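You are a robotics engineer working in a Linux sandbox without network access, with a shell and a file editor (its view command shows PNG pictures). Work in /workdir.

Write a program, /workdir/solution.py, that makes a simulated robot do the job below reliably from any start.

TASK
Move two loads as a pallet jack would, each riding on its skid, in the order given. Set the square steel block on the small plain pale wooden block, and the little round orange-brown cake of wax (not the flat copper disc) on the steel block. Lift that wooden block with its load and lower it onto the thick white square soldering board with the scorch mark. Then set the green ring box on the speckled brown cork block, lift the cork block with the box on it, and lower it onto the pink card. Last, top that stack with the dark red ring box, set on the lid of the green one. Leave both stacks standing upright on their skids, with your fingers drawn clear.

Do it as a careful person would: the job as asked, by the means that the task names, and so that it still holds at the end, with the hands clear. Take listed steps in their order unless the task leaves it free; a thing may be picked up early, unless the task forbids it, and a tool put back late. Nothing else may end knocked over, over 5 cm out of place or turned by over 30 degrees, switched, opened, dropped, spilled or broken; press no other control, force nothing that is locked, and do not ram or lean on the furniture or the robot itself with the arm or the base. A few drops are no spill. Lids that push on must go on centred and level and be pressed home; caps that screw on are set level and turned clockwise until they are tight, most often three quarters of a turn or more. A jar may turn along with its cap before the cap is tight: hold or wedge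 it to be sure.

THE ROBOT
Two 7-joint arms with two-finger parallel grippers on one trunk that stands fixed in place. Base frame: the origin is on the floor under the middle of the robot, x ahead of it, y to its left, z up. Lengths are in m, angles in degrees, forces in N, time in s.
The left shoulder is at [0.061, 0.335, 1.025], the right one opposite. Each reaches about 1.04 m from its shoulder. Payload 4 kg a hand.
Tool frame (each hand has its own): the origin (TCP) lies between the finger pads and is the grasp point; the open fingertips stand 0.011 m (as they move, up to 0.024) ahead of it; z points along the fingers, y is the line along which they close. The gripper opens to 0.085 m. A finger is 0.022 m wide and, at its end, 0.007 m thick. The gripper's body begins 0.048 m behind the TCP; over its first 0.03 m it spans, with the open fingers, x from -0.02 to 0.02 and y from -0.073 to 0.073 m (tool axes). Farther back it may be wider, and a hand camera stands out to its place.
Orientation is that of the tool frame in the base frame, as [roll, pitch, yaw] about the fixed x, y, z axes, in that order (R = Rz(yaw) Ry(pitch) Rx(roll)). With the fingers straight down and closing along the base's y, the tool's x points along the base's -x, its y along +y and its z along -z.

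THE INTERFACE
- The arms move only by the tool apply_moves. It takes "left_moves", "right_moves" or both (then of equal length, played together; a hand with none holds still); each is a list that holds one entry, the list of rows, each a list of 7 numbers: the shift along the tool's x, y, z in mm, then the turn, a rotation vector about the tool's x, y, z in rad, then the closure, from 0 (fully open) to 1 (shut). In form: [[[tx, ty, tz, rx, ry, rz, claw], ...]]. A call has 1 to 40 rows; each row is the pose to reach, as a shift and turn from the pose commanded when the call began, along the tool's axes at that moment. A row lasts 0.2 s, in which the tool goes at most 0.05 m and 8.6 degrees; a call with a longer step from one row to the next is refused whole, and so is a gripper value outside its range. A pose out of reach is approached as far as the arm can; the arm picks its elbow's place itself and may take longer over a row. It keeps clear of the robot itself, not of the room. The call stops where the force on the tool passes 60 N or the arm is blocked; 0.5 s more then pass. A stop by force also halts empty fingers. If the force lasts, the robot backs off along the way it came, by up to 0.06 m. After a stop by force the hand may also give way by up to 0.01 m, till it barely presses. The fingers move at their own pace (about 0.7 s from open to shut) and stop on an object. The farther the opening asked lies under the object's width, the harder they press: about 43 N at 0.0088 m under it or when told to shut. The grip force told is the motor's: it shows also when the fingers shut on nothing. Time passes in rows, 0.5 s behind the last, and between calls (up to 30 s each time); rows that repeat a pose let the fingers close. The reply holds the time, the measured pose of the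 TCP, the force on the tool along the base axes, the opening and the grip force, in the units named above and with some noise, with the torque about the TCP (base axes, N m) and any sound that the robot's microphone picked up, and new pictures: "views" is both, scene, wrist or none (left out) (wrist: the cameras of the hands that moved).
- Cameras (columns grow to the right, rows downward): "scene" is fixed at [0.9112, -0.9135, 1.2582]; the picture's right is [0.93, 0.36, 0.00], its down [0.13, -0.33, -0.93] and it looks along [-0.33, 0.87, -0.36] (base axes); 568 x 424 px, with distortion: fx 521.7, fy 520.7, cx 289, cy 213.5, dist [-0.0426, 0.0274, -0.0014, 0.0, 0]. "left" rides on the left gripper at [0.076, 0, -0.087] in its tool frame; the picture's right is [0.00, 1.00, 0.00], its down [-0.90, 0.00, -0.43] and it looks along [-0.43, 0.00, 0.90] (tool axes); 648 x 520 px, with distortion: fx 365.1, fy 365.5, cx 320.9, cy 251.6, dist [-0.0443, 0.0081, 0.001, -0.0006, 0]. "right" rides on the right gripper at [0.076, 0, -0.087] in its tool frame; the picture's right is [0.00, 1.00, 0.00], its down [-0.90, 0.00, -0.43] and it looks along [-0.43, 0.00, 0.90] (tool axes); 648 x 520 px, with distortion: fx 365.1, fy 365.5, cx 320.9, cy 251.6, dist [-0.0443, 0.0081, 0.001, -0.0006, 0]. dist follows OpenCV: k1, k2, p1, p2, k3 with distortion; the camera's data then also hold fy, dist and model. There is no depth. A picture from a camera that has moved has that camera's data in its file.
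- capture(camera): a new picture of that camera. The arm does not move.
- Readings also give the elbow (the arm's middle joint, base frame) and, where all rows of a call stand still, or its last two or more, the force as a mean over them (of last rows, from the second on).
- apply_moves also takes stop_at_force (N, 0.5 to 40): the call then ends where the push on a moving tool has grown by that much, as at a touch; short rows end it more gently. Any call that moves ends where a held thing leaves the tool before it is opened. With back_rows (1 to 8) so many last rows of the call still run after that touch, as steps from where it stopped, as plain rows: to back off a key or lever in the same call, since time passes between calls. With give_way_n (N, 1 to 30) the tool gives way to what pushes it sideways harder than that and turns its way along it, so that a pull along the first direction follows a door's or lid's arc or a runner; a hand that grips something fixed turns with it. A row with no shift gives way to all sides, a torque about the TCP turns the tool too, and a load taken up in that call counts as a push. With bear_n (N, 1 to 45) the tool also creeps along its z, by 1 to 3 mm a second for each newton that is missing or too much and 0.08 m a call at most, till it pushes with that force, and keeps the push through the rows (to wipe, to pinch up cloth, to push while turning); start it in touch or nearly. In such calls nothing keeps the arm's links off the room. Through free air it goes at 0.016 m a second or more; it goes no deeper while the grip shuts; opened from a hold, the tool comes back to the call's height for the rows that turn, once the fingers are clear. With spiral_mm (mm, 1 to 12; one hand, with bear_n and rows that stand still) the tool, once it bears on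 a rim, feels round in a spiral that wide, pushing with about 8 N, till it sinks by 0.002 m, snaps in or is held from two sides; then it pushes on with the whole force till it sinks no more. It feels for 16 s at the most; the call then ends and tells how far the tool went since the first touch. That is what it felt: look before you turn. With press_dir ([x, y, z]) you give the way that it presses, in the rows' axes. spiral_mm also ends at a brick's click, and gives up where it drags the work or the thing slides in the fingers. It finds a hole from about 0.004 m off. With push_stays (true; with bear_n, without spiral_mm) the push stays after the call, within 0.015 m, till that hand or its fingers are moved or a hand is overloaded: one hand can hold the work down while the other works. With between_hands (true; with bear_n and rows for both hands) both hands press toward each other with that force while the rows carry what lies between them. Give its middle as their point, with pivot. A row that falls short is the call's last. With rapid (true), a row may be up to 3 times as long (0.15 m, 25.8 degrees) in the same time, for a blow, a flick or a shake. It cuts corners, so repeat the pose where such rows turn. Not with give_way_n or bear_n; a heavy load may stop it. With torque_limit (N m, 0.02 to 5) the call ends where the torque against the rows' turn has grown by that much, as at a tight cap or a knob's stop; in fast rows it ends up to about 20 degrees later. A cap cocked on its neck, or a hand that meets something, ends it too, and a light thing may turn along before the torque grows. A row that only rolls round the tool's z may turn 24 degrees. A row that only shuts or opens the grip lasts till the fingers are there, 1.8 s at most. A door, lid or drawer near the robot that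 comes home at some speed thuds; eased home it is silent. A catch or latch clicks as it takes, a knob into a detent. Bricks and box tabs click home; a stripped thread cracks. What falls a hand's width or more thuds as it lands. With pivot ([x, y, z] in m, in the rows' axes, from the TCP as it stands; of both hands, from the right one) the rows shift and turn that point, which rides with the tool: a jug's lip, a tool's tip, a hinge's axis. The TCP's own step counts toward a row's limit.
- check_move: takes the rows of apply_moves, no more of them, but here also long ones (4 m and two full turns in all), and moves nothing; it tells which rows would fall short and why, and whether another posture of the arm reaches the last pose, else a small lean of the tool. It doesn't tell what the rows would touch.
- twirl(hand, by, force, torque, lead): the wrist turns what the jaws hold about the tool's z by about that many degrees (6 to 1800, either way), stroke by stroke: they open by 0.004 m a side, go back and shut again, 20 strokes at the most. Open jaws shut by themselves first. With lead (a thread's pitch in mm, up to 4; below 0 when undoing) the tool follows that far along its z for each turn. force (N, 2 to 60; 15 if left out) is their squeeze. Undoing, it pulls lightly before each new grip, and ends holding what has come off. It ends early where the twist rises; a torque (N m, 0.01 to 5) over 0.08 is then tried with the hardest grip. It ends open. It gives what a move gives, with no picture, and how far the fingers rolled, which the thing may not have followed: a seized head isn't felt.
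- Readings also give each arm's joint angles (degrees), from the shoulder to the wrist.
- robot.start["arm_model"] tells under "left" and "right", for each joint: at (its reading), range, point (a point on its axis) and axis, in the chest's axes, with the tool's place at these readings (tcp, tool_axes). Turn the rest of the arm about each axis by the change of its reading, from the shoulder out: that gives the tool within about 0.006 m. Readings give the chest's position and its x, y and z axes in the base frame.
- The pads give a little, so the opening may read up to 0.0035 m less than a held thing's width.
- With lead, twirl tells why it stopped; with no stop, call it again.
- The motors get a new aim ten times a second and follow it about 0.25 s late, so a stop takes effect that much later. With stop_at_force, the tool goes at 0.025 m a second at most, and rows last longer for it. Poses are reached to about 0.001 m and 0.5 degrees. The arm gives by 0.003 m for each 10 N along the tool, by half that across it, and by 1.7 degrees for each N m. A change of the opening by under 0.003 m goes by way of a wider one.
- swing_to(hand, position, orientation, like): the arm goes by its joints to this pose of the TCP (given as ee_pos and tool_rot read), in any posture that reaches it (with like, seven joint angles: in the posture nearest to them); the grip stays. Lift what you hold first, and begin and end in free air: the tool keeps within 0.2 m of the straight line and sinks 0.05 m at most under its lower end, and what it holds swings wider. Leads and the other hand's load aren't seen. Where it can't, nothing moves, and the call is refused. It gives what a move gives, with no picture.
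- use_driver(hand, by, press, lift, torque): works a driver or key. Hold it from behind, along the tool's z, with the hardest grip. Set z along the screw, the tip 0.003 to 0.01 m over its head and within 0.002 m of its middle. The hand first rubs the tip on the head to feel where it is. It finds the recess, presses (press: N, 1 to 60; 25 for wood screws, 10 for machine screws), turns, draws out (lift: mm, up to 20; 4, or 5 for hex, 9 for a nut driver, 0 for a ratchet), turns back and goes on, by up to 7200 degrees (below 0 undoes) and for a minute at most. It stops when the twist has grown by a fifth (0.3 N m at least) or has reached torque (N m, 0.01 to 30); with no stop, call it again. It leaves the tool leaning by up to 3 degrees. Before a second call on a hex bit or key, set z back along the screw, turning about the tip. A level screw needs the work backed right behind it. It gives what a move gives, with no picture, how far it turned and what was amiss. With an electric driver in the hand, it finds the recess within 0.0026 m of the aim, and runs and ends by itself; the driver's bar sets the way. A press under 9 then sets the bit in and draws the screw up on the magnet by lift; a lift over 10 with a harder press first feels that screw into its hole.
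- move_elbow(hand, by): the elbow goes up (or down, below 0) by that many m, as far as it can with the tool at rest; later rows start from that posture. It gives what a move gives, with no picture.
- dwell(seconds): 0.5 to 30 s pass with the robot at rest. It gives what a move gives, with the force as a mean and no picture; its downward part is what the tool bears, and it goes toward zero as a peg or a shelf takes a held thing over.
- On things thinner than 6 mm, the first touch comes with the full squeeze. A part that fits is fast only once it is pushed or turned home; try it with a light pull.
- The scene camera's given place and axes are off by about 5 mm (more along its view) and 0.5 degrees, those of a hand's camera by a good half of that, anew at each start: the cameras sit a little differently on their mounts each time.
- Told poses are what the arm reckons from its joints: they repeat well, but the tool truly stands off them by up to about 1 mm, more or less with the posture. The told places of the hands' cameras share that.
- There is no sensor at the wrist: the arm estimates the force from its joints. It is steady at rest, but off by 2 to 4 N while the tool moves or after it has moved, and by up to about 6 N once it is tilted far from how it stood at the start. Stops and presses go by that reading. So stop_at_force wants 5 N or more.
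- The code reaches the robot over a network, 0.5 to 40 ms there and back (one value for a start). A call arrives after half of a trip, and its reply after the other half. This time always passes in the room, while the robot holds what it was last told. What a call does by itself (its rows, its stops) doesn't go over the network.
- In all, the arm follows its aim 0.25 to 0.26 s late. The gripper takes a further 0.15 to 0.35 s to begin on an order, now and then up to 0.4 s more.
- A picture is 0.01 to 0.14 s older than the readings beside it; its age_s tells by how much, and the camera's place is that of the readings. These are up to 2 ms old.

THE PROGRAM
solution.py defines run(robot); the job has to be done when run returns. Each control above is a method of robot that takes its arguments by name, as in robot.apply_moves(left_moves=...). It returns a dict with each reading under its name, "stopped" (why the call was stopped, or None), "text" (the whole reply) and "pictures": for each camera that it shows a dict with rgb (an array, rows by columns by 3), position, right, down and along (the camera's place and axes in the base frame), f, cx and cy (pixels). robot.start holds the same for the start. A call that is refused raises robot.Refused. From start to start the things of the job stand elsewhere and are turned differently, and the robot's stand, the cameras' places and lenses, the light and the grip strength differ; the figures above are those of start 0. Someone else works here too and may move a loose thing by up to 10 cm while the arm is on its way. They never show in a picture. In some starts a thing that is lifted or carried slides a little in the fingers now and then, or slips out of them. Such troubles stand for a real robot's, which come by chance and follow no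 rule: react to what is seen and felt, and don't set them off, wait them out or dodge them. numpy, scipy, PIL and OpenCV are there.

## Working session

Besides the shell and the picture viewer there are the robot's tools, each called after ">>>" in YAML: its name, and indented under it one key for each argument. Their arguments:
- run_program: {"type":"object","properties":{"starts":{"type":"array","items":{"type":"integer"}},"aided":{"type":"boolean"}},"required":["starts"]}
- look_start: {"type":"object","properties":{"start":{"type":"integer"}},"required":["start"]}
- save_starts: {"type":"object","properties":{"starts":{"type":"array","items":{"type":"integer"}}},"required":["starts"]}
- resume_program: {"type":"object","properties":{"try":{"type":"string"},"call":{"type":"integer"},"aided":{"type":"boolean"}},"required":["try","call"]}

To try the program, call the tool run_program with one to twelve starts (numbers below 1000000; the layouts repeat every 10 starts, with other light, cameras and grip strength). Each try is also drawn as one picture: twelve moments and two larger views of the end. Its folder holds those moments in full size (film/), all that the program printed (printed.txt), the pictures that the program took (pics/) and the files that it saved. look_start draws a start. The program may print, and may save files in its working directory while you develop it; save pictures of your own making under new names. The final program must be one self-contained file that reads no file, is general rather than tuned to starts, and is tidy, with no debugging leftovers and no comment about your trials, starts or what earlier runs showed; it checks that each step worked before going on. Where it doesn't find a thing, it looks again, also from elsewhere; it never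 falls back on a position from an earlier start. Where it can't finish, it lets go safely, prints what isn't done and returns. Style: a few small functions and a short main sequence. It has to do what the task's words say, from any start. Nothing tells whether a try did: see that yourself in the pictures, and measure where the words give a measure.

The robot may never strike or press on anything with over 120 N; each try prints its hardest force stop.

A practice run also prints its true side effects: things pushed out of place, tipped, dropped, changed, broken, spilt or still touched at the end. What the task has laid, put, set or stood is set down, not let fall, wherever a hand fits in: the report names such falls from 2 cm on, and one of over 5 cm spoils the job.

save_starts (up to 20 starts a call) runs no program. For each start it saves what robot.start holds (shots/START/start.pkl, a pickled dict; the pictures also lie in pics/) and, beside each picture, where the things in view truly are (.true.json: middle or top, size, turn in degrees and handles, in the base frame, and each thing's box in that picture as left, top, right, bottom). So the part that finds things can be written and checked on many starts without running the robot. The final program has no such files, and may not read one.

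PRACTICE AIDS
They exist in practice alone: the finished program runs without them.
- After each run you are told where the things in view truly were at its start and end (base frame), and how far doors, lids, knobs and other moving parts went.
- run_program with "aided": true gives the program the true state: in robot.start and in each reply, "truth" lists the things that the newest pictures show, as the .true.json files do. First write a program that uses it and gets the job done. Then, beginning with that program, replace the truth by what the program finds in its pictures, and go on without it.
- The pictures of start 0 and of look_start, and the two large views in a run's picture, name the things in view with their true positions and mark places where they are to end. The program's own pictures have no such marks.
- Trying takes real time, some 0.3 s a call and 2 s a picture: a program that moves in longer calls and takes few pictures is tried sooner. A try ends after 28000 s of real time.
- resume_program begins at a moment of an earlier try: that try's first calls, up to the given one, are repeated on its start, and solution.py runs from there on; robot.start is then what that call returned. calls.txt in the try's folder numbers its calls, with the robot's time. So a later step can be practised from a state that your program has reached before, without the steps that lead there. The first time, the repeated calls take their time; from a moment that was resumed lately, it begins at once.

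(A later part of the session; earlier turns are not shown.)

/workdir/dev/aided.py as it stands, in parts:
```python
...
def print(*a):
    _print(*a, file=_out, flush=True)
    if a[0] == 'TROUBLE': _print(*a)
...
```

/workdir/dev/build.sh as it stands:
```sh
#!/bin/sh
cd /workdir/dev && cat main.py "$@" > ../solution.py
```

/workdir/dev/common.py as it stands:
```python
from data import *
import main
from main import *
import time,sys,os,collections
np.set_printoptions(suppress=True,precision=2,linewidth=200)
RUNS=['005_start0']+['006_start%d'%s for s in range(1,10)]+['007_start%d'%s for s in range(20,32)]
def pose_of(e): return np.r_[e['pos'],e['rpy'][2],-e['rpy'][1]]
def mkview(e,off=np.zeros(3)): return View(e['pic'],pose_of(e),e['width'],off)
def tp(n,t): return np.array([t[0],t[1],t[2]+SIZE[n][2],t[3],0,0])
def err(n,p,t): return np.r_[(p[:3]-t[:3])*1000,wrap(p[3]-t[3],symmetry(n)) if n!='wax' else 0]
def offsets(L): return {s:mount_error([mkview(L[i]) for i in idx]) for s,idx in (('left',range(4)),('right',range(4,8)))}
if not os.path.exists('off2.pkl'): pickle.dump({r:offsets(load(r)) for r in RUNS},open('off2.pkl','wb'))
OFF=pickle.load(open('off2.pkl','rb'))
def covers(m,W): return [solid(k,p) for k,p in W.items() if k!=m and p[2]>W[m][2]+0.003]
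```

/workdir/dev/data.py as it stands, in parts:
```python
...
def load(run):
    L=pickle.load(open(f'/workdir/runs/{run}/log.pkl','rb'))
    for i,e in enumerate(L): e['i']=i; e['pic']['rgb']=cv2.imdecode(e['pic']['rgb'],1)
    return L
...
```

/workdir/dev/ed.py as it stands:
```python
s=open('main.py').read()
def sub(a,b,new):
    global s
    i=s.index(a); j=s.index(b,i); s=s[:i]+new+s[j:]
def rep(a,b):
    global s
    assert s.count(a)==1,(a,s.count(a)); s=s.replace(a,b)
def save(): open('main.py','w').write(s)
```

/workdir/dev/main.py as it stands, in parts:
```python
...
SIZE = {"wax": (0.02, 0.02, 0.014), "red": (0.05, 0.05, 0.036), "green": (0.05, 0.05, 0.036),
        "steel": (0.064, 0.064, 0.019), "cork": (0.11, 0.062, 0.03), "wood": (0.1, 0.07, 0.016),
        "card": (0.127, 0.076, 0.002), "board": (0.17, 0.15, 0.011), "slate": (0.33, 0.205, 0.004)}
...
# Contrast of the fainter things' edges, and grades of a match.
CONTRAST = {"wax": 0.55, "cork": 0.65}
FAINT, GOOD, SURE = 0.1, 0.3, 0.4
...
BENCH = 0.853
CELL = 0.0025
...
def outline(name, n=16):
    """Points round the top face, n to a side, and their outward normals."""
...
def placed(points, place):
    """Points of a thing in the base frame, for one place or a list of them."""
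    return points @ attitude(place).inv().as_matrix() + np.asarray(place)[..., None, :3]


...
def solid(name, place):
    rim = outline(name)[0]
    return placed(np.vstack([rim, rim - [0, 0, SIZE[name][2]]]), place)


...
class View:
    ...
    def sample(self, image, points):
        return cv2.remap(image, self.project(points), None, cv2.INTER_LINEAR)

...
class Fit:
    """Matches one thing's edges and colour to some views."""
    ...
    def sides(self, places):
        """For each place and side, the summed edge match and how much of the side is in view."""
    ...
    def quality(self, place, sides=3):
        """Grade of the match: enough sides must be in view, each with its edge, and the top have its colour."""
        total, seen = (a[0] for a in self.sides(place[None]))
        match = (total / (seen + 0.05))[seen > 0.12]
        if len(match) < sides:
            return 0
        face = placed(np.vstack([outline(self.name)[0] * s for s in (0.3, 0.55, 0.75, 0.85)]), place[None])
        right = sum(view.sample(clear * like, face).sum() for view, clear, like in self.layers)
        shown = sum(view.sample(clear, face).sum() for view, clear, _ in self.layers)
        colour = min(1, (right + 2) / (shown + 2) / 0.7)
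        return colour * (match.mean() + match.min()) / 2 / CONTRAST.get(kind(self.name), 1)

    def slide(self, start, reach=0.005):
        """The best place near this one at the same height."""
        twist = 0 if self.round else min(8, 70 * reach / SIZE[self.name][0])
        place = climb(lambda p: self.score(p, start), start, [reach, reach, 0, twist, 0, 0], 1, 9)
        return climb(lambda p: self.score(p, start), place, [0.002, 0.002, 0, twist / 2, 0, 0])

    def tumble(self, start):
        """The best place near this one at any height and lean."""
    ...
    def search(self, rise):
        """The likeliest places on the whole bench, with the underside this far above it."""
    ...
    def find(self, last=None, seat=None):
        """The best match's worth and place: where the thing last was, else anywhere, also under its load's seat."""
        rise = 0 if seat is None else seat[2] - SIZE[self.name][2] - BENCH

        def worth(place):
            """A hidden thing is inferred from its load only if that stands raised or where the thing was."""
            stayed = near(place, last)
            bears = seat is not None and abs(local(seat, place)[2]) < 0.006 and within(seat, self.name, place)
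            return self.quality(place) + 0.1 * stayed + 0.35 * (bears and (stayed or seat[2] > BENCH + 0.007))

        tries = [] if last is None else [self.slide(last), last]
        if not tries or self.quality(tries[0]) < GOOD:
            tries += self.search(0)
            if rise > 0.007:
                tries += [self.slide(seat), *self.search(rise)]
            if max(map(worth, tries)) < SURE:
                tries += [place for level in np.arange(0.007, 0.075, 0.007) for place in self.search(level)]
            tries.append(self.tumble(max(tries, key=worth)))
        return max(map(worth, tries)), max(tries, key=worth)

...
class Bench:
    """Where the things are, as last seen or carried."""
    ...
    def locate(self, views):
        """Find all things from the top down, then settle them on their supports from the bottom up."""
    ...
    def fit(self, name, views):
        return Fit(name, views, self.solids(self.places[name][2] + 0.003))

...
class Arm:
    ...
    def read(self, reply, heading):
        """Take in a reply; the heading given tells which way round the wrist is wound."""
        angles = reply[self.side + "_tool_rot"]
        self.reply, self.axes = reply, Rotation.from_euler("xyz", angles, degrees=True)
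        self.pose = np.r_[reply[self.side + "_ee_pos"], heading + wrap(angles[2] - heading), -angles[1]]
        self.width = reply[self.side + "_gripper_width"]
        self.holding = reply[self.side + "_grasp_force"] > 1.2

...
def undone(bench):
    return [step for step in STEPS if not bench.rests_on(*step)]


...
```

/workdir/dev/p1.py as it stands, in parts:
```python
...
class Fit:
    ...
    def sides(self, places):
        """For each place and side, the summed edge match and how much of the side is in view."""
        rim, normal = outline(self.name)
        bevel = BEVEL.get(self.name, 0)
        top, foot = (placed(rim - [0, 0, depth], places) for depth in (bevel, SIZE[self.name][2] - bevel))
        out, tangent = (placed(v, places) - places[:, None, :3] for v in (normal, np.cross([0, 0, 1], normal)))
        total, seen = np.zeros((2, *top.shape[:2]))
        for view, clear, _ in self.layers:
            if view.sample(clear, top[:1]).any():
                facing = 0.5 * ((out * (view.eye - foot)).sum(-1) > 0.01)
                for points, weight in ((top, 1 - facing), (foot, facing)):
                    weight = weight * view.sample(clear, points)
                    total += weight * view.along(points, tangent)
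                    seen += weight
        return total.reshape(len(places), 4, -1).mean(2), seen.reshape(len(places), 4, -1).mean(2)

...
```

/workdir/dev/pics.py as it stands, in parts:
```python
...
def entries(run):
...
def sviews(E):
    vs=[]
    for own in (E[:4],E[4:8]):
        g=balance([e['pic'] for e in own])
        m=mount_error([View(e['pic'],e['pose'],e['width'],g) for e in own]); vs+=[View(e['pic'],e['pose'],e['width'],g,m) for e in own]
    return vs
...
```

```bash
cd /workdir/dev && cat > e5.py <<'EOF'
from ed import *
rep('''        face = placed(np.vstack([outline(self.name)[0] * s for s in (0.3, 0.55, 0.75, 0.85)]), place[None])
''','''        rim, normal = outline(self.name)
        face = placed(np.vstack([0.3 * rim, 0.55 * rim, 0.75 * rim, 0.85 * rim, rim - 0.003 * normal]), place[None])
''')
save()
EOF
python e5.py; cat > t17.py <<'EOF'
from pics import *
# first-survey regression over all runs
seen=set(); REF={}; runs=[]
for d in sorted(glob.glob('/workdir/runs/*')):
    run=os.path.basename(d); st=run.split('start')[1]
    if st in seen or run<'005' or (len(sys.argv)>2 and run<sys.argv[2]): continue
    seen.add(st); runs.append(run)
for run in runs[int(sys.argv[1])::2]:
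    lay=int(run.split('start')[1])%10; ref=('005_start0' if lay==0 else '006_start%d'%lay)
    if ref not in REF: REF[ref]={n:tp(n,t) for n,t in load(ref)[7]['all'].items() if n in SIZE}
    W=REF[ref]; vs=sviews(entries(run)[:8]); b=Bench(); t=time.time(); b.locate(vs); t=time.time()-t
    cl=((b.clutter>BENCH+.001).sum()*CELL**2*1e4)
    print(run,'%.0fs'%t,'clut %.0f'%cl,*['%s %.2f %.0f'%(n,b.fit(n,vs).quality(b.places[n]),np.abs(err(n,b.places[n],W[n])).max()) if n in b.places else n+' 0 999' for n in W if n!='slate'],'done' if len(undone(b))<6 else '',flush=True)
EOF
(OMP_NUM_THREADS=1 timeout 560 python t17.py 0 > t9_0.txt 2>&1 &  OMP_NUM_THREADS=1 timeout 560 python t17.py 1 > t9_1.txt 2>&1; wait); cat > agg.py <<'EOF'
import collections,sys
Q=collections.defaultdict(list); n=0; T=[]
for f in ('t9_0.txt','t9_1.txt'):
    for l in open(f):
        w=l.split()
        if not w or 'start' not in w[0] or w[-1]=='done': print(l.rstrip()); continue
        n+=1; T.append((float(w[1][:-1]),float(w[3]),w[0]))
        for i in range(4,len(w)-2,3): Q[w[i]].append((float(w[i+1]),float(w[i+2]),w[0]))
print(n,sorted(T)[-3:],sorted(T,key=lambda t:t[1])[-3:],sorted(T,key=lambda t:t[1])[len(T)//2])
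for k,v in Q.items(): print(k,[(a,c) for a,b,c in sorted(v)[:3]],'err',[(b,c) for a,b,c in sorted(v,key=lambda x:-x[1])[:2]])
EOF
python agg.py
```

```text
41 [(39.0, 490.0, '006_start7'), (41.0, 251.0, '006_start3'), (44.0, 242.0, '015_start100')] [(20.0, 565.0, '011_start52'), (24.0, 607.0, '006_start1'), (21.0, 613.0, '007_start27')] (21.0, 325.0, '011_start53')
steel [(0.38, '006_start8'), (0.42, '007_start21'), (0.44, '007_start28')] err [(3.0, '006_start4'), (3.0, '010_start42')]
wood [(0.48, '011_start53'), (0.49, '005_start0'), (0.49, '006_start4')] err [(3.0, '010_start42'), (3.0, '010_start44')]
wax [(0.5, '007_start26'), (0.55, '007_start31'), (0.57, '006_start8')] err [(4.0, '011_start53'), (3.0, '010_start42')]
board [(0.48, '010_start42'), (0.49, '007_start20'), (0.51, '014_start56')] err [(4.0, '006_start4'), (3.0, '011_start52')]
green [(0.4, '015_start100'), (0.44, '005_start0'), (0.45, '010_start44')] err [(3.0, '006_start6'), (3.0, '006_start9')]
cork [(0.36, '010_start44'), (0.36, '010_start49'), (0.41, '007_start30')] err [(4.0, '006_start3'), (4.0, '006_start9')]
card [(0.55, '007_start31'), (0.56, '006_start1'), (0.58, '007_start21')] err [(4.0, '006_start4'), (3.0, '006_start3')]
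red [(0.45, '006_start7'), (0.47, '006_start4'), (0.51, '010_start47')] err [(3.0, '006_start4'), (3.0, '006_start6')]
```

```bash
cd /workdir/dev && cat > e6.py <<'EOF'
from ed import *
rep('''            if max(map(worth, tries)) < SURE:
''','''            if unsure := max(map(worth, tries)) < SURE:
''')
rep('''            tries.append(self.tumble(max(tries, key=worth)))
''','''            if unsure or last is not None:
                tries.append(self.tumble(max(tries, key=worth)))
''')
save()
EOF
python e6.py; cat > t18.py <<'EOF'
from pics import *
for run,n in (('006_start8','steel'),('007_start21','steel'),('007_start28','steel'),('010_start44','cork'),('010_start49','cork'),('007_start30','cork'),('015_start100','green'),('005_start0','green')):
    lay=int(run.split('start')[1])%10; ref=('005_start0' if lay==0 else '006_start%d'%lay)
    W={m:tp(m,t) for m,t in load(ref)[7]['all'].items() if m in SIZE}
    vs=sviews(entries(run)[:8]); f=Fit(n,vs,covers(n,W)); p=f.slide(W[n])
    total,seen=(a[0] for a in f.sides(p[None])); rim,normal=outline(n)
    print(run,n,'q %.2f'%f.quality(p),(total/(seen+.05)).round(2),seen.round(1))
    for view,clear,like in f.layers:
        face=placed(np.vstack([0.3 * rim, 0.55 * rim, 0.75 * rim, 0.85 * rim, rim - 0.003 * normal]),p[None]); c=view.sample(clear,face)[0]
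        if c.mean()>.3: print('    ',(view.sample(clear*like,face)[0].reshape(5,-1).sum(1)/(c.reshape(5,-1).sum(1)+.01)).round(2),np.percentile(view.sample(view.colours,face)[0][c>.5],[10,90],axis=0).T.round(3).tolist() if view.sample(clear*like,face).sum()<0.7*c.sum() else '')
EOF
python t18.py
```

```text
006_start8 steel q 0.42 [0.58 0.31 0.67 0.54] [4.  4.  3.5 2.8]
     [1.   1.   1.   1.   0.87] 
     [1.   1.   1.   1.   0.91] 
     [1. 1. 1. 1. 1.] 
     [1. 1. 1. 1. 1.] 
007_start21 steel q 0.45 [0.66 0.6  0.33 0.71] [3.  3.  3.4 3.9]
     [1.   1.   1.   1.   0.91] 
     [1.   1.   1.   1.   0.99] 
     [1. 1. 1. 1. 1.] 
007_start28 steel q 0.45 [0.4  0.46 0.64 0.48] [4.  4.  3.4 2.5]
     [1.   1.   1.   1.   0.96] 
     [1.   1.   1.   1.   0.97] 
     [1. 1. 1. 1. 1.] 
     [1. 1. 1. 1. 1.] 
010_start44 cork q 0.37 [0.33 0.43 0.26 0.18] [3.7 5.8 4.7 3.4]
     [1.   1.   1.   1.   0.94] 
     [1. 1. 1. 1. 1.] 
     [1.   1.   1.   1.   0.99] 
     [1. 1. 1. 1. 1.] 
     [1.   1.   0.96 1.   1.  ] 
     [1. 1. 1. 1. 1.] 
010_start49 cork q 0.48 [0.24 0.42 0.32 0.54] [2.9 4.1 4.  3.2]
     [1.   0.93 0.93 0.96 1.  ] 
     [1.   0.82 1.   1.   1.  ] 
     [1.   1.   0.97 1.   1.  ] 
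     [1.   1.   0.98 1.   0.95] 
007_start30 cork q 0.46 [0.38 0.37 0.25 0.4 ] [4.1 3.4 3.1 3.2]
     [1.   1.   0.98 1.   1.  ] 
     [1. 1. 1. 1. 1.] 
     [1.   0.95 0.92 0.96 0.94] 
015_start100 green q 0.40 [0.64 0.32 0.54 0.43] [6.  5.9 5.9 6. ]
     [1.   1.   1.   0.89 0.71] 
     [1.   1.   1.   0.91 0.74] 
     [1.   1.   1.   1.   0.91] 
     [1.   1.   1.   1.   0.94] 
     [1.   1.   1.   1.   0.95] 
     [1.   1.   1.   1.   0.85] 
005_start0 green q 0.44 [0.55 0.39 0.54 0.47] [6.  5.9 5.9 6. ]
     [1.   1.   1.   0.77 0.72] 
     [1.   1.   1.   0.74 0.62] 
     [1.   1.   1.   1.   0.94] 
     [1.   1.   1.   1.   0.88] 
     [1.   1.   1.   0.83 0.72] 
     [1.   1.   1.   0.84 0.69] 
```

```bash
cd /workdir/dev && cat > t19.py <<'EOF'
from pics import *
runs=['015_start10%d'%k for k in range(10)]+['010_start4%d'%k for k in range(2,10)]+['007_start2%d'%k for k in range(0,6)]
for run in runs[int(sys.argv[1])::2]:
    lay=int(run.split('start')[1])%10; ref=('005_start0' if lay==0 else '006_start%d'%lay)
    W={m:tp(m,t) for m,t in load(ref)[7]['all'].items() if m in SIZE}
    vs=sviews(entries(run)[:8]); out=[]
    for n in ('wax','red','green','steel','cork','wood','card'):
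        f=Fit(n,vs,covers(n,W)+[solid(n,W[n])])
        c=[p for r in (0,0.014,0.035,0.063) for p in f.search(r)]; b=max(c,key=f.quality)
        out.append('%s %.2f'%(n,f.quality(b))+(str(b[:3].round(2)) if f.quality(b)>.25 else ''))
    print(run,*out,flush=True)
EOF
(OMP_NUM_THREADS=1 timeout 560 python t19.py 0 > t9_0.txt 2>&1 &  OMP_NUM_THREADS=1 timeout 560 python t19.py 1 > t9_1.txt 2>&1; wait); cat t9_?.txt
```

```text
015_start100 wax 0.60[0.82 0.2  0.88] red 0.10 green 0.10 steel 0.24 cork 0.10 wood 0.21 card 0.01
015_start102 wax 0.85[0.53 0.37 0.9 ] red 0.01 green 0.01 steel 0.36[0.91 0.27 0.89] cork 0.10 wood 0.19 card 0.01
015_start104 wax 0.48[ 0.56 -0.12  0.9 ] red 0.03 green 0.03 steel 0.26[0.88 0.55 0.94] cork 0.18 wood 0.24 card 0.01
015_start106 wax 0.60[ 0.53 -0.38  0.87] red 0.02 green 0.02 steel 0.25[0.9  0.27 0.89] cork 0.26[ 0.57 -0.01  0.9 ] wood 0.24 card 0.03
015_start108 wax 0.53[0.84 0.36 0.88] red 0.11 green 0.11 steel 0.20 cork 0.06 wood 0.22 card 0.05
010_start42 wax 0.77[0.53 0.38 0.93] red 0.01 green 0.01 steel 0.16 cork 0.25 wood 0.29[0.61 0.35 0.88] card 0.02
010_start44 wax 0.53[ 0.57 -0.12  0.93] red 0.02 green 0.02 steel 0.22 cork 0.19 wood 0.22 card 0.02
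010_start46 wax 0.40[0.75 0.3  0.88] red 0.03 green 0.03 steel 0.22 cork 0.26[ 0.57 -0.01  0.9 ] wood 0.26[ 0.44 -0.6   0.87] card 0.03
010_start48 wax 0.43[0.83 0.36 0.88] red 0.01 green 0.04 steel 0.27[0.88 0.59 0.94] cork 0.05 wood 0.23 card 0.02
007_start20 wax 0.65[0.82 0.2  0.88] red 0.01 green 0.00 steel 0.22 cork 0.09 wood 0.24 card 0.02
007_start22 wax 0.84[0.54 0.37 0.87] red 0.06 green 0.06 steel 0.22 cork 0.17 wood 0.23 card 0.02
007_start24 wax 0.72[0.75 0.42 0.88] red 0.01 green 0.01 steel 0.22 cork 0.18 wood 0.25[0.71 0.24 0.88] card 0.01
015_start101 wax 0.71[0.54 0.09 0.93] red 0.01 green 0.01 steel 0.20 cork 0.23 wood 0.38[0.67 0.29 0.88] card 0.02
015_start103 wax 0.38[0.7  0.37 0.88] red 0.11 green 0.11 steel 0.20 cork 0.07 wood 0.23 card 0.03
015_start105 wax 0.76[0.72 0.33 0.87] red 0.14 green 0.14 steel 0.19 cork 0.37[ 0.58 -0.12  0.92] wood 0.20 card 0.02
015_start107 wax 0.70[0.53 0.31 0.93] red 0.01 green 0.00 steel 0.24 cork 0.08 wood 0.26[ 0.45 -0.58  0.93] card 0.02
015_start109 wax 0.60[0.86 0.13 0.87] red 0.05 green 0.05 steel 0.22 cork 0.20 wood 0.18 card 0.01
010_start43 wax 0.37[0.7  0.37 0.88] red 0.01 green 0.01 steel 0.24 cork 0.19 wood 0.20 card 0.02
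010_start45 wax 1.05[ 0.6  -0.16  0.9 ] red 0.04 green 0.04 steel 0.21 cork 0.34[ 0.6  -0.19  0.9 ] wood 0.21 card 0.02
010_start47 wax 0.77[ 0.54 -0.12  0.87] red 0.02 green 0.02 steel 0.22 cork 0.01 wood 0.25[ 0.45 -0.6   0.9 ] card 0.01
010_start49 wax 0.56[0.76 0.25 0.9 ] red 0.01 green 0.01 steel 0.22 cork 0.19 wood 0.18 card 0.01
007_start21 wax 0.53[ 0.66 -0.54  0.87] red 0.02 green 0.05 steel 0.31[0.91 0.28 0.89] cork 0.19 wood 0.23 card 0.01
007_start23 wax 0.32[0.7  0.37 0.88] red 0.07 green 0.07 steel 0.23 cork 0.05 wood 0.19 card 0.02
007_start25 wax 0.74[ 0.6  -0.16  0.9 ] red 0.08 green 0.08 steel 0.23 cork 0.38[ 0.6  -0.19  0.9 ] wood 0.28[ 0.47 -0.59  0.93] card 0.02
```

```bash
cd /workdir/dev && sed -i 's/CONTRAST = {"wax": 0.55, "cork": 0.65}/CONTRAST = {"wax": 0.55, "cork": 0.6}/' main.py && ./build.sh hooks.py && python -c "import ast;ast.parse(open('/workdir/solution.py').read())"
```

```text
(no output)
```

>>> run_program:
  starts: [105,107,226,270,252,247,249,239]
  aided: true

```text
start 105: the program ran to its end; ended at 265 s after 149 calls; force stops 0; side effects: none; picture: runs/021_start105/film.png
truly, at the start (base frame, m): steel bench block middle [0.799, 0.216, 0.862], turned 154.0 degrees; wooden block middle [0.631, 0.184, 0.861], turned 43.0 degrees; beeswax cake middle [0.71, 0.338, 0.86], turned 163.0 degrees; steel bench block top [0.799, 0.216, 0.872], turned 146.0 degrees; soldering board top [0.801, -0.065, 0.868], turned -90.0 degrees; ring box middle [0.613, -0.218, 0.865], turned -75.0 degrees; sanding block middle [0.591, -0.113, 0.868], turned 93.0 degrees; index card middle [0.767, -0.328, 0.854], turned -3.0 degrees; ring box middle [0.557, -0.499, 0.865], turned -76.0 degrees; green ring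 box lid middle [0.613, -0.218, 0.885], turned to -0.0 degrees (shut 0.0, open 95.0); copper blank middle [0.62, -0.41, 0.854], turned -90.0 degrees; red ring box lid middle [0.557, -0.499, 0.885], turned to -0.0 degrees (shut 0.0, open 95.0)
truly, at the end (base frame, m): steel bench block middle [0.801, -0.063, 0.893], turned 86.0 degrees; wooden block middle [0.801, -0.065, 0.876], turned -4.0 degrees; beeswax cake middle [0.803, -0.064, 0.91], turned 115.0 degrees; steel bench block top [0.801, -0.063, 0.903], turned 78.0 degrees; soldering board top [0.801, -0.065, 0.868], turned -90.0 degrees; ring box middle [0.768, -0.329, 0.897], turned -94.0 degrees; sanding block middle [0.767, -0.327, 0.87], turned -4.0 degrees; index card middle [0.767, -0.328, 0.854], turned -3.0 degrees; ring box middle [0.767, -0.329, 0.933], turned -93.0 degrees; green ring box lid middle [0.768, -0.329, 0.917], turned to -0.0 degrees (shut 0.0, open 95.0); copper blank middle [0.62, -0.41, 0.854], turned -90.0 degrees; red ring box lid middle [0.767, -0.329, 0.953], turned to -0.0 degrees (shut 0.0, open 95.0); copper tongs middle [0.591, -0.645, 0.858], turned -90.0 degrees; tongs leg middle [0.61, -0.639, 0.858], turned to -0.0 degrees (shut 0.0, open 10.0); bottle cap middle [0.75, -0.705, 0.979], turned -90.0 degrees; quench bowl middle [0.81, -0.44, 0.878], turned -90.0 degrees
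truly, parts that move: green ring box lid turns from 0 (shut) to 95 (open) degrees: -0 at the start, -0 to -0 on the way, -0 at the end; red ring box lid turns from 0 (shut) to 95 (open) degrees: -0 at the start, -0 to -0 on the way, -0 at the end; tongs leg turns from 0 (shut) to 10 (open) degrees: -0 at the start, -0 to -0 on the way, -0 at the end; findings box catch turns from 0 (shut) to 80 (open) degrees: -0 at the start, -0 to -0 on the way, -0 at the end; findings box lid turns from 0 (shut) to 100 (open) degrees: -0 at the start, -0 to -0 on the way, -0 at the end; igniter button slides from 0 (shut) to 5 (open) mm: -0 at the start, -0 to -0 on the way, -0 at the end
Both stacks stand in place.

start 107: the program ran to its end; ended at 315 s after 171 calls; force stops 0; side effects: none; picture: runs/021_start107/film.png
truly, at the start (base frame, m): steel bench block middle [0.523, 0.316, 0.862], turned -170.0 degrees; wooden block middle [0.665, 0.284, 0.861], turned 37.0 degrees; beeswax cake middle [0.655, 0.117, 0.86], turned -17.0 degrees; steel bench block top [0.523, 0.316, 0.872], turned -178.0 degrees; soldering board top [0.751, -0.065, 0.868], turned -90.0 degrees; ring box middle [0.583, -0.007, 0.865], turned -88.0 degrees; sanding block middle [0.544, 0.098, 0.868], turned -152.0 degrees; index card middle [0.651, -0.293, 0.856], turned -160.0 degrees; ring box middle [0.523, -0.095, 0.865], turned 165.0 degrees; green ring box lid middle [0.583, -0.007, 0.885], turned to -0.0 degrees (shut 0.0, open 95.0); red ring box lid middle [0.523, -0.095, 0.885], turned to -0.0 degrees (shut 0.0, open 95.0); small cup middle [0.736, 0.132, 0.866], turned -90.0 degrees; copper blank middle [0.57, -0.41, 0.854], turned -90.0 degrees; polishing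 point middle [0.759, 0.1, 0.86], turned -82.0 degrees; slate tile middle [0.742, -0.078, 0.855], turned -96.0 degrees; soldering board middle [0.751, -0.065, 0.862], turned -94.0 degrees
truly, at the end (base frame, m): steel bench block middle [0.752, -0.063, 0.893], turned 176.0 degrees; wooden block middle [0.752, -0.065, 0.876], turned -4.0 degrees; beeswax cake middle [0.752, -0.062, 0.91], turned -50.0 degrees; steel bench block top [0.752, -0.063, 0.903], turned 168.0 degrees; soldering board top [0.751, -0.065, 0.868], turned -90.0 degrees; ring box middle [0.649, -0.29, 0.898], turned -71.0 degrees; sanding block middle [0.651, -0.292, 0.871], turned -160.0 degrees; index card middle [0.65, -0.294, 0.856], turned -162.0 degrees; ring box middle [0.649, -0.289, 0.934], turned -160.0 degrees; green ring box lid middle [0.649, -0.29, 0.918], turned to -0.0 degrees (shut 0.0, open 95.0); red ring box lid middle [0.649, -0.29, 0.954], turned to 0.1 degrees (shut 0.0, open 95.0); copper blank middle [0.57, -0.41, 0.854], turned -90.0 degrees; copper tongs middle [0.541, -0.645, 0.858], turned -90.0 degrees; tongs leg middle [0.56, -0.639, 0.858], turned to -0.0 degrees (shut 0.0, open 10.0); quench bowl middle [0.76, -0.44, 0.878], turned -90.0 degrees
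truly, parts that move: green ring box lid turns from 0 (shut) to 95 (open) degrees: -0 at the start, -0 to -0 on the way, -0 at the end; red ring box lid turns from 0 (shut) to 95 (open) degrees: -0 at the start, -0 to 0.3 on the way, 0.1 at the end; findings box catch turns from 0 (shut) to 80 (open) degrees: -0 at the start, -0 to -0 on the way, -0 at the end; findings box lid turns from 0 (shut) to 100 (open) degrees: -0 at the start, -0 to -0 on the way, -0 at the end; igniter button slides from 0 (shut) to 5 (open) mm: -0 at the start, -0 to -0 on the way, -0 at the end; tongs leg turns from 0 (shut) to 10 (open) degrees: -0 at the start, -0 to -0 on the way, -0 at the end
Looking again: the red is not as it should be.
Both stacks stand in place.

start 226: the program ran to its end; ended at 263 s after 147 calls; force stops 0; side effects: none; picture: runs/021_start226/film.png
truly, at the start (base frame, m): steel bench block middle [0.695, 0.39, 0.862], turned -141.0 degrees; wooden block middle [0.652, 0.225, 0.861], turned 89.0 degrees; beeswax cake middle [0.751, 0.303, 0.86], turned 29.0 degrees; steel bench block top [0.695, 0.39, 0.872], turned -149.0 degrees; soldering board top [0.751, -0.015, 0.868], turned -90.0 degrees; ring box middle [0.519, -0.352, 0.865], turned 65.0 degrees; sanding block middle [0.564, 0.005, 0.868], turned -68.0 degrees; index card middle [0.561, -0.128, 0.856], turned -166.0 degrees; ring box middle [0.653, -0.328, 0.865], turned 153.0 degrees; green ring box lid middle [0.519, -0.352, 0.885], turned to -0.0 degrees (shut 0.0, open 95.0); copper blank middle [0.57, -0.36, 0.854], turned -90.0 degrees; red ring box lid middle [0.653, -0.328, 0.885], turned to -0.0 degrees (shut 0.0, open 95.0); slate tile middle [0.742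, -0.028, 0.855], turned -96.0 degrees; soldering board middle [0.751, -0.015, 0.862], turned -94.0 degrees
truly, at the end (base frame, m): steel bench block middle [0.75, -0.015, 0.893], turned -93.0 degrees; wooden block middle [0.751, -0.015, 0.876], turned 176.0 degrees; beeswax cake middle [0.75, -0.015, 0.91], turned 116.0 degrees; steel bench block top [0.75, -0.015, 0.903], turned -101.0 degrees; soldering board top [0.751, -0.015, 0.868], turned -90.0 degrees; ring box middle [0.559, -0.128, 0.899], turned 14.0 degrees; sanding block middle [0.559, -0.127, 0.872], turned -166.0 degrees; index card middle [0.56, -0.127, 0.856], turned -168.0 degrees; ring box middle [0.558, -0.128, 0.934], turned -166.0 degrees; green ring box lid middle [0.559, -0.128, 0.918], turned to -0.0 degrees (shut 0.0, open 95.0); copper blank middle [0.57, -0.36, 0.854], turned -90.0 degrees; copper tongs middle [0.541, -0.595, 0.858], turned -90.0 degrees; tongs leg middle [0.56, -0.589, 0.858], turned to -0.0 degrees (shut 0.0, open 10.0); bottle cap middle [0.7, -0.655, 0.979], turned -90.0 degrees; cleaning solution bottle middle [0.7, -0.655, 0.918], turned -90.0 degrees; quench bowl middle [0.76, -0.39, 0.878], turned -90.0 degrees
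truly, parts that move: green ring box lid turns from 0 (shut) to 95 (open) degrees: -0 at the start, -0 to 0.1 on the way, -0 at the end; red ring box lid turns from 0 (shut) to 95 (open) degrees: -0 at the start, -0 to -0 on the way, -0 at the end; tongs leg turns from 0 (shut) to 10 (open) degrees: -0 at the start, -0 to -0 on the way, -0 at the end; findings box catch turns from 0 (shut) to 80 (open) degrees: -0 at the start, -0 to -0 on the way, -0 at the end; findings box lid turns from 0 (shut) to 100 (open) degrees: -0 at the start, -0 to -0 on the way, -0 at the end
Both stacks stand in place.

start 270: the program ran to its end; ended at 351 s after 193 calls; force stops 0; side effects: none; picture: runs/021_start270/film.png
truly, at the start (base frame, m): steel bench block middle [0.587, 0.345, 0.862], turned 95.0 degrees; wooden block middle [0.591, 0.185, 0.861], turned -126.0 degrees; beeswax cake middle [0.822, 0.195, 0.86], turned -64.0 degrees; steel bench block top [0.587, 0.345, 0.872], turned 87.0 degrees; soldering board top [0.801, -0.065, 0.868], turned -90.0 degrees; ring box middle [0.6, -0.149, 0.865], turned 140.0 degrees; sanding block middle [0.599, 0.03, 0.868], turned 23.0 degrees; index card middle [0.78, -0.305, 0.854], turned -3.0 degrees; ring box middle [0.615, -0.457, 0.865], turned 159.0 degrees; green ring box lid middle [0.6, -0.149, 0.885], turned to -0.0 degrees (shut 0.0, open 95.0); red ring box lid middle [0.615, -0.457, 0.885], turned to -0.0 degrees (shut 0.0, open 95.0); small cup middle [0.786, 0.132, 0.866], turned -90.0 degrees
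truly, at the end (base frame, m): steel bench block middle [0.803, -0.067, 0.893], turned -4.0 degrees; wooden block middle [0.804, -0.067, 0.876], turned 176.0 degrees; beeswax cake middle [0.81, -0.07, 0.91], turned -144.0 degrees; steel bench block top [0.803, -0.067, 0.903], turned -12.0 degrees; soldering board top [0.801, -0.065, 0.868], turned -90.0 degrees; ring box middle [0.781, -0.31, 0.897], turned 87.0 degrees; sanding block middle [0.781, -0.308, 0.87], turned -3.0 degrees; index card middle [0.78, -0.305, 0.854], turned -3.0 degrees; ring box middle [0.78, -0.311, 0.933], turned 87.0 degrees; green ring box lid middle [0.781, -0.31, 0.917], turned to -0.0 degrees (shut 0.0, open 95.0); copper blank middle [0.62, -0.41, 0.854], turned -90.0 degrees; red ring box lid middle [0.78, -0.311, 0.953], turned to 0.3 degrees (shut 0.0, open 95.0); copper tongs middle [0.591, -0.645, 0.858], turned -90.0 degrees; tongs leg middle [0.61, -0.639, 0.858], turned to -0.0 degrees (shut 0.0, open 10.0); quench bowl middle [0.81, -0.44, 0.878], turned -90.0 degrees; bottle cap middle [0.75, -0.705, 0.979], turned -90.0 degrees
truly, parts that move: green ring box lid turns from 0 (shut) to 95 (open) degrees: -0 at the start, -0 to -0 on the way, -0 at the end; red ring box lid turns from 0 (shut) to 95 (open) degrees: -0 at the start, -0 to 2.4 on the way, 0.3 at the end; tongs leg turns from 0 (shut) to 10 (open) degrees: -0 at the start, -0 to -0 on the way, -0 at the end; findings box catch turns from 0 (shut) to 80 (open) degrees: -0 at the start, -0 to -0 on the way, -0 at the end; findings box lid turns from 0 (shut) to 100 (open) degrees: -0 at the start, -0 to -0 on the way, -0 at the end; igniter button slides from 0 (shut) to 5 (open) mm: -0 at the start, -0 to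 -0 on the way, -0 at the end
Looking again: the right hand did not arrive: stopped in row 12 (right hand): the held thing left the tool; the commanded pose is now the measured one.
Both stacks stand in place.

start 252: the program ran to its end; ended at 264 s after 149 calls; force stops 0; side effects: none; picture: runs/021_start252/film.png
truly, at the start (base frame, m): steel bench block middle [0.505, 0.395, 0.862], turned -87.0 degrees; wooden block middle [0.604, 0.352, 0.861], turned -103.0 degrees; beeswax cake middle [0.498, 0.246, 0.86], turned 128.0 degrees; steel bench block top [0.505, 0.395, 0.872], turned -95.0 degrees; soldering board top [0.751, -0.015, 0.868], turned -90.0 degrees; ring box middle [0.577, -0.274, 0.865], turned 155.0 degrees; sanding block middle [0.54, 0.036, 0.868], turned -12.0 degrees; index card middle [0.639, -0.435, 0.854], turned 90.0 degrees; ring box middle [0.548, -0.444, 0.865], turned -126.0 degrees; green ring box lid middle [0.577, -0.274, 0.885], turned to -0.0 degrees (shut 0.0, open 95.0); copper blank middle [0.57, -0.36, 0.854], turned -90.0 degrees; red ring box lid middle [0.548, -0.444, 0.885], turned to -0.0 degrees (shut 0.0, open 95.0); small cup middle [0.736, 0.182, 0.866], turned -90.0 degrees; polishing point middle [0.759, 0.15, 0.86], turned -82.0 degrees; slate tile middle [0.742, -0.028, 0.855], turned -96.0 degrees; soldering board middle [0.751, -0.015, 0.862], turned -94.0 degrees
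truly, at the end (base frame, m): steel bench block middle [0.752, -0.014, 0.893], turned 176.0 degrees; wooden block middle [0.751, -0.014, 0.876], turned 176.0 degrees; beeswax cake middle [0.752, -0.013, 0.91], turned 48.0 degrees; steel bench block top [0.752, -0.014, 0.903], turned 168.0 degrees; soldering board top [0.751, -0.015, 0.868], turned -90.0 degrees; ring box middle [0.64, -0.435, 0.897], turned 90.0 degrees; sanding block middle [0.64, -0.436, 0.87], turned -90.0 degrees; index card middle [0.639, -0.435, 0.854], turned 90.0 degrees; ring box middle [0.641, -0.435, 0.933], turned -90.0 degrees; green ring box lid middle [0.64, -0.435, 0.917], turned to -0.0 degrees (shut 0.0, open 95.0); red ring box lid middle [0.641, -0.435, 0.953], turned to -0.0 degrees (shut 0.0, open 95.0); copper blank middle [0.57, -0.36, 0.854], turned -90.0 degrees; copper tongs middle [0.541, -0.595, 0.858], turned -90.0 degrees; tongs leg middle [0.56, -0.589, 0.858], turned to -0.0 degrees (shut 0.0, open 10.0); bottle cap middle [0.7, -0.655, 0.979], turned -90.0 degrees; cleaning solution bottle middle [0.7, -0.655, 0.918], turned -90.0 degrees
truly, parts that move: green ring box lid turns from 0 (shut) to 95 (open) degrees: -0 at the start, -0 to -0 on the way, -0 at the end; red ring box lid turns from 0 (shut) to 95 (open) degrees: -0 at the start, -0 to -0 on the way, -0 at the end; tongs leg turns from 0 (shut) to 10 (open) degrees: -0 at the start, -0 to -0 on the way, -0 at the end; findings box catch turns from 0 (shut) to 80 (open) degrees: -0 at the start, -0 to -0 on the way, -0 at the end; igniter button slides from 0 (shut) to 5 (open) mm: -0 at the start, -0 to -0 on the way, -0 at the end
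Both stacks stand in place.

start 247: the program ran to its end; ended at 587 s after 352 calls; force stops 0; side effects: none; picture: runs/021_start247/film.png
truly, at the start (base frame, m): steel bench block middle [0.523, 0.316, 0.862], turned -170.0 degrees; wooden block middle [0.665, 0.284, 0.861], turned 37.0 degrees; beeswax cake middle [0.655, 0.117, 0.86], turned -17.0 degrees; steel bench block top [0.523, 0.316, 0.872], turned -178.0 degrees; soldering board top [0.751, -0.065, 0.868], turned -90.0 degrees; ring box middle [0.583, -0.007, 0.865], turned -88.0 degrees; sanding block middle [0.544, 0.098, 0.868], turned -152.0 degrees; index card middle [0.651, -0.293, 0.856], turned -160.0 degrees; ring box middle [0.523, -0.095, 0.865], turned 165.0 degrees; green ring box lid middle [0.583, -0.007, 0.885], turned to -0.0 degrees (shut 0.0, open 95.0); red ring box lid middle [0.523, -0.095, 0.885], turned to -0.0 degrees (shut 0.0, open 95.0); copper blank middle [0.57, -0.41, 0.854], turned -90.0 degrees; slate tile middle [0.742, -0.078, 0.855], turned -96.0 degrees; soldering board middle [0.751, -0.065, 0.862], turned -94.0 degrees; small cup middle [0.736, 0.132, 0.866], turned -90.0 degrees
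truly, at the end (base frame, m): steel bench block middle [0.752, -0.064, 0.893], turned -93.0 degrees; wooden block middle [0.751, -0.065, 0.876], turned -4.0 degrees; beeswax cake middle [0.749, -0.065, 0.91], turned 72.0 degrees; steel bench block top [0.752, -0.064, 0.903], turned -101.0 degrees; soldering board top [0.751, -0.065, 0.868], turned -90.0 degrees; ring box middle [0.651, -0.292, 0.898], turned -71.0 degrees; sanding block middle [0.651, -0.293, 0.871], turned -160.0 degrees; index card middle [0.651, -0.295, 0.856], turned -162.0 degrees; ring box middle [0.648, -0.293, 0.934], turned -161.0 degrees; green ring box lid middle [0.65, -0.292, 0.918], turned to -0.0 degrees (shut 0.0, open 95.0); red ring box lid middle [0.648, -0.293, 0.954], turned to -0.0 degrees (shut 0.0, open 95.0); copper blank middle [0.57, -0.41, 0.854], turned -90.0 degrees; copper tongs middle [0.541, -0.645, 0.858], turned -90.0 degrees; tongs leg middle [0.56, -0.639, 0.858], turned to -0.0 degrees (shut 0.0, open 10.0); quench bowl middle [0.76, -0.44, 0.878], turned -90.0 degrees; cleaning solution bottle middle [0.7, -0.705, 0.918], turned -90.0 degrees
truly, parts that move: green ring box lid turns from 0 (shut) to 95 (open) degrees: -0 at the start, -0 to -0 on the way, -0 at the end; red ring box lid turns from 0 (shut) to 95 (open) degrees: -0 at the start, -0 to -0 on the way, -0 at the end; findings box catch turns from 0 (shut) to 80 (open) degrees: -0 at the start, -0 to -0 on the way, -0 at the end; findings box lid turns from 0 (shut) to 100 (open) degrees: -0 at the start, -0 to -0 on the way, -0 at the end; igniter button slides from 0 (shut) to 5 (open) mm: -0 at the start, -0 to -0 on the way, -0 at the end; tongs leg turns from 0 (shut) to 10 (open) degrees: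 -0 at the start, -0 to -0 on the way, -0 at the end
Looking again: the wood is not in the fingers.
Looking again: the steel is not in the fingers.
Looking again: the steel has been moved to set it right.
Looking again: the wood has been moved to set it right.
Looking again: the left hand did not arrive: stopped in row 10 (left hand): the held thing left the tool; the commanded pose is now the measured one.
Both stacks stand in place.

start 249: the program ran to its end; ended at 273 s after 152 calls; force stops 0; side effects: none; picture: runs/021_start249/film.png
truly, at the start (base frame, m): steel bench block middle [0.794, 0.258, 0.862], turned 165.0 degrees; wooden block middle [0.627, 0.065, 0.861], turned 54.0 degrees; beeswax cake middle [0.87, 0.139, 0.86], turned -133.0 degrees; steel bench block top [0.794, 0.258, 0.872], turned 157.0 degrees; soldering board top [0.851, -0.115, 0.868], turned -90.0 degrees; ring box middle [0.603, -0.192, 0.865], turned 74.0 degrees; sanding block middle [0.628, -0.047, 0.868], turned 175.0 degrees; index card middle [0.829, -0.348, 0.856], turned -29.0 degrees; ring box middle [0.678, -0.376, 0.865], turned 9.0 degrees; green ring box lid middle [0.603, -0.192, 0.885], turned to -0.0 degrees (shut 0.0, open 95.0); red ring box lid middle [0.678, -0.376, 0.885], turned to -0.0 degrees (shut 0.0, open 95.0)
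truly, at the end (base frame, m): steel bench block middle [0.854, -0.116, 0.893], turned 85.0 degrees; wooden block middle [0.852, -0.115, 0.876], turned -5.0 degrees; beeswax cake middle [0.854, -0.116, 0.91], turned 163.0 degrees; steel bench block top [0.854, -0.116, 0.903], turned 77.0 degrees; soldering board top [0.851, -0.115, 0.868], turned -90.0 degrees; ring box middle [0.83, -0.35, 0.898], turned 61.0 degrees; sanding block middle [0.83, -0.35, 0.871], turned 151.0 degrees; index card middle [0.829, -0.349, 0.856], turned -27.0 degrees; ring box middle [0.831, -0.349, 0.934], turned -30.0 degrees; green ring box lid middle [0.83, -0.35, 0.918], turned to -0.0 degrees (shut 0.0, open 95.0); copper blank middle [0.67, -0.46, 0.854], turned -90.0 degrees; red ring box lid middle [0.831, -0.349, 0.954], turned to -0.0 degrees (shut 0.0, open 95.0); copper tongs middle [0.641, -0.695, 0.858], turned -90.0 degrees; tongs leg middle [0.66, -0.689, 0.858], turned to -0.0 degrees (shut 0.0, open 10.0); quench bowl middle [0.86, -0.49, 0.878], turned -90.0 degrees
truly, parts that move: green ring box lid turns from 0 (shut) to 95 (open) degrees: -0 at the start, -0 to -0 on the way, -0 at the end; red ring box lid turns from 0 (shut) to 95 (open) degrees: -0 at the start, -0 to -0 on the way, -0 at the end; tongs leg turns from 0 (shut) to 10 (open) degrees: -0 at the start, -0 to -0 on the way, -0 at the end; findings box catch turns from 0 (shut) to 80 (open) degrees: -0 at the start, -0 to -0 on the way, -0 at the end; findings box lid turns from 0 (shut) to 100 (open) degrees: -0 at the start, -0 to -0 on the way, -0 at the end; igniter button slides from 0 (shut) to 5 (open) mm: -0 at the start, -0 to -0 on the way, -0 at the end
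Both stacks stand in place.

start 239: the program ran to its end; ended at 395 s after 226 calls; force stops 0; side effects: none; picture: runs/021_start239/film.png
truly, at the start (base frame, m): steel bench block middle [0.794, 0.258, 0.862], turned 165.0 degrees; wooden block middle [0.627, 0.065, 0.861], turned 54.0 degrees; beeswax cake middle [0.87, 0.139, 0.86], turned -133.0 degrees; steel bench block top [0.794, 0.258, 0.872], turned 157.0 degrees; soldering board top [0.851, -0.115, 0.868], turned -90.0 degrees; ring box middle [0.603, -0.192, 0.865], turned 74.0 degrees; sanding block middle [0.628, -0.047, 0.868], turned 175.0 degrees; index card middle [0.829, -0.348, 0.856], turned -29.0 degrees; ring box middle [0.678, -0.376, 0.865], turned 9.0 degrees; green ring box lid middle [0.603, -0.192, 0.885], turned to -0.0 degrees (shut 0.0, open 95.0)
truly, at the end (base frame, m): steel bench block middle [0.85, -0.116, 0.893], turned 85.0 degrees; wooden block middle [0.849, -0.114, 0.876], turned -4.0 degrees; beeswax cake middle [0.85, -0.116, 0.91], turned 161.0 degrees; steel bench block top [0.85, -0.116, 0.903], turned 77.0 degrees; soldering board top [0.851, -0.115, 0.868], turned -90.0 degrees; ring box middle [0.826, -0.349, 0.897], turned 62.0 degrees; sanding block middle [0.826, -0.35, 0.87], turned 154.0 degrees; index card middle [0.829, -0.349, 0.854], turned -24.0 degrees; ring box middle [0.829, -0.348, 0.933], turned -31.0 degrees; green ring box lid middle [0.826, -0.349, 0.917], turned to -0.0 degrees (shut 0.0, open 95.0); copper blank middle [0.67, -0.46, 0.854], turned -90.0 degrees; red ring box lid middle [0.829, -0.348, 0.953], turned to -0.0 degrees (shut 0.0, open 95.0); copper tongs middle [0.641, -0.695, 0.858],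 turned -90.0 degrees; tongs leg middle [0.66, -0.689, 0.858], turned to -0.0 degrees (shut 0.0, open 10.0); quench bowl middle [0.86, -0.49, 0.878], turned -90.0 degrees
truly, parts that move: green ring box lid turns from 0 (shut) to 95 (open) degrees: -0 at the start, -0 to 0.8 on the way, -0 at the end; red ring box lid turns from 0 (shut) to 95 (open) degrees: -0 at the start, -0 to -0 on the way, -0 at the end; tongs leg turns from 0 (shut) to 10 (open) degrees: -0 at the start, -0 to -0 on the way, -0 at the end; findings box catch turns from 0 (shut) to 80 (open) degrees: -0 at the start, -0 to -0 on the way, -0 at the end; findings box lid turns from 0 (shut) to 100 (open) degrees: -0 at the start, -0 to -0 on the way, -0 at the end; igniter button slides from 0 (shut) to 5 (open) mm: -0 at the start, -0 to -0 on the way, -0 at the end
Looking again: the left hand did not arrive: stopped in row 12 (left hand): the held thing left the tool; the commanded pose is now the measured one.
Looking again: the steel is not as it should be.
Looking again: the right hand did not arrive: stopped in row 7 (right hand): the held thing left the tool; the commanded pose is now the measured one.
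Both stacks stand in place.
```

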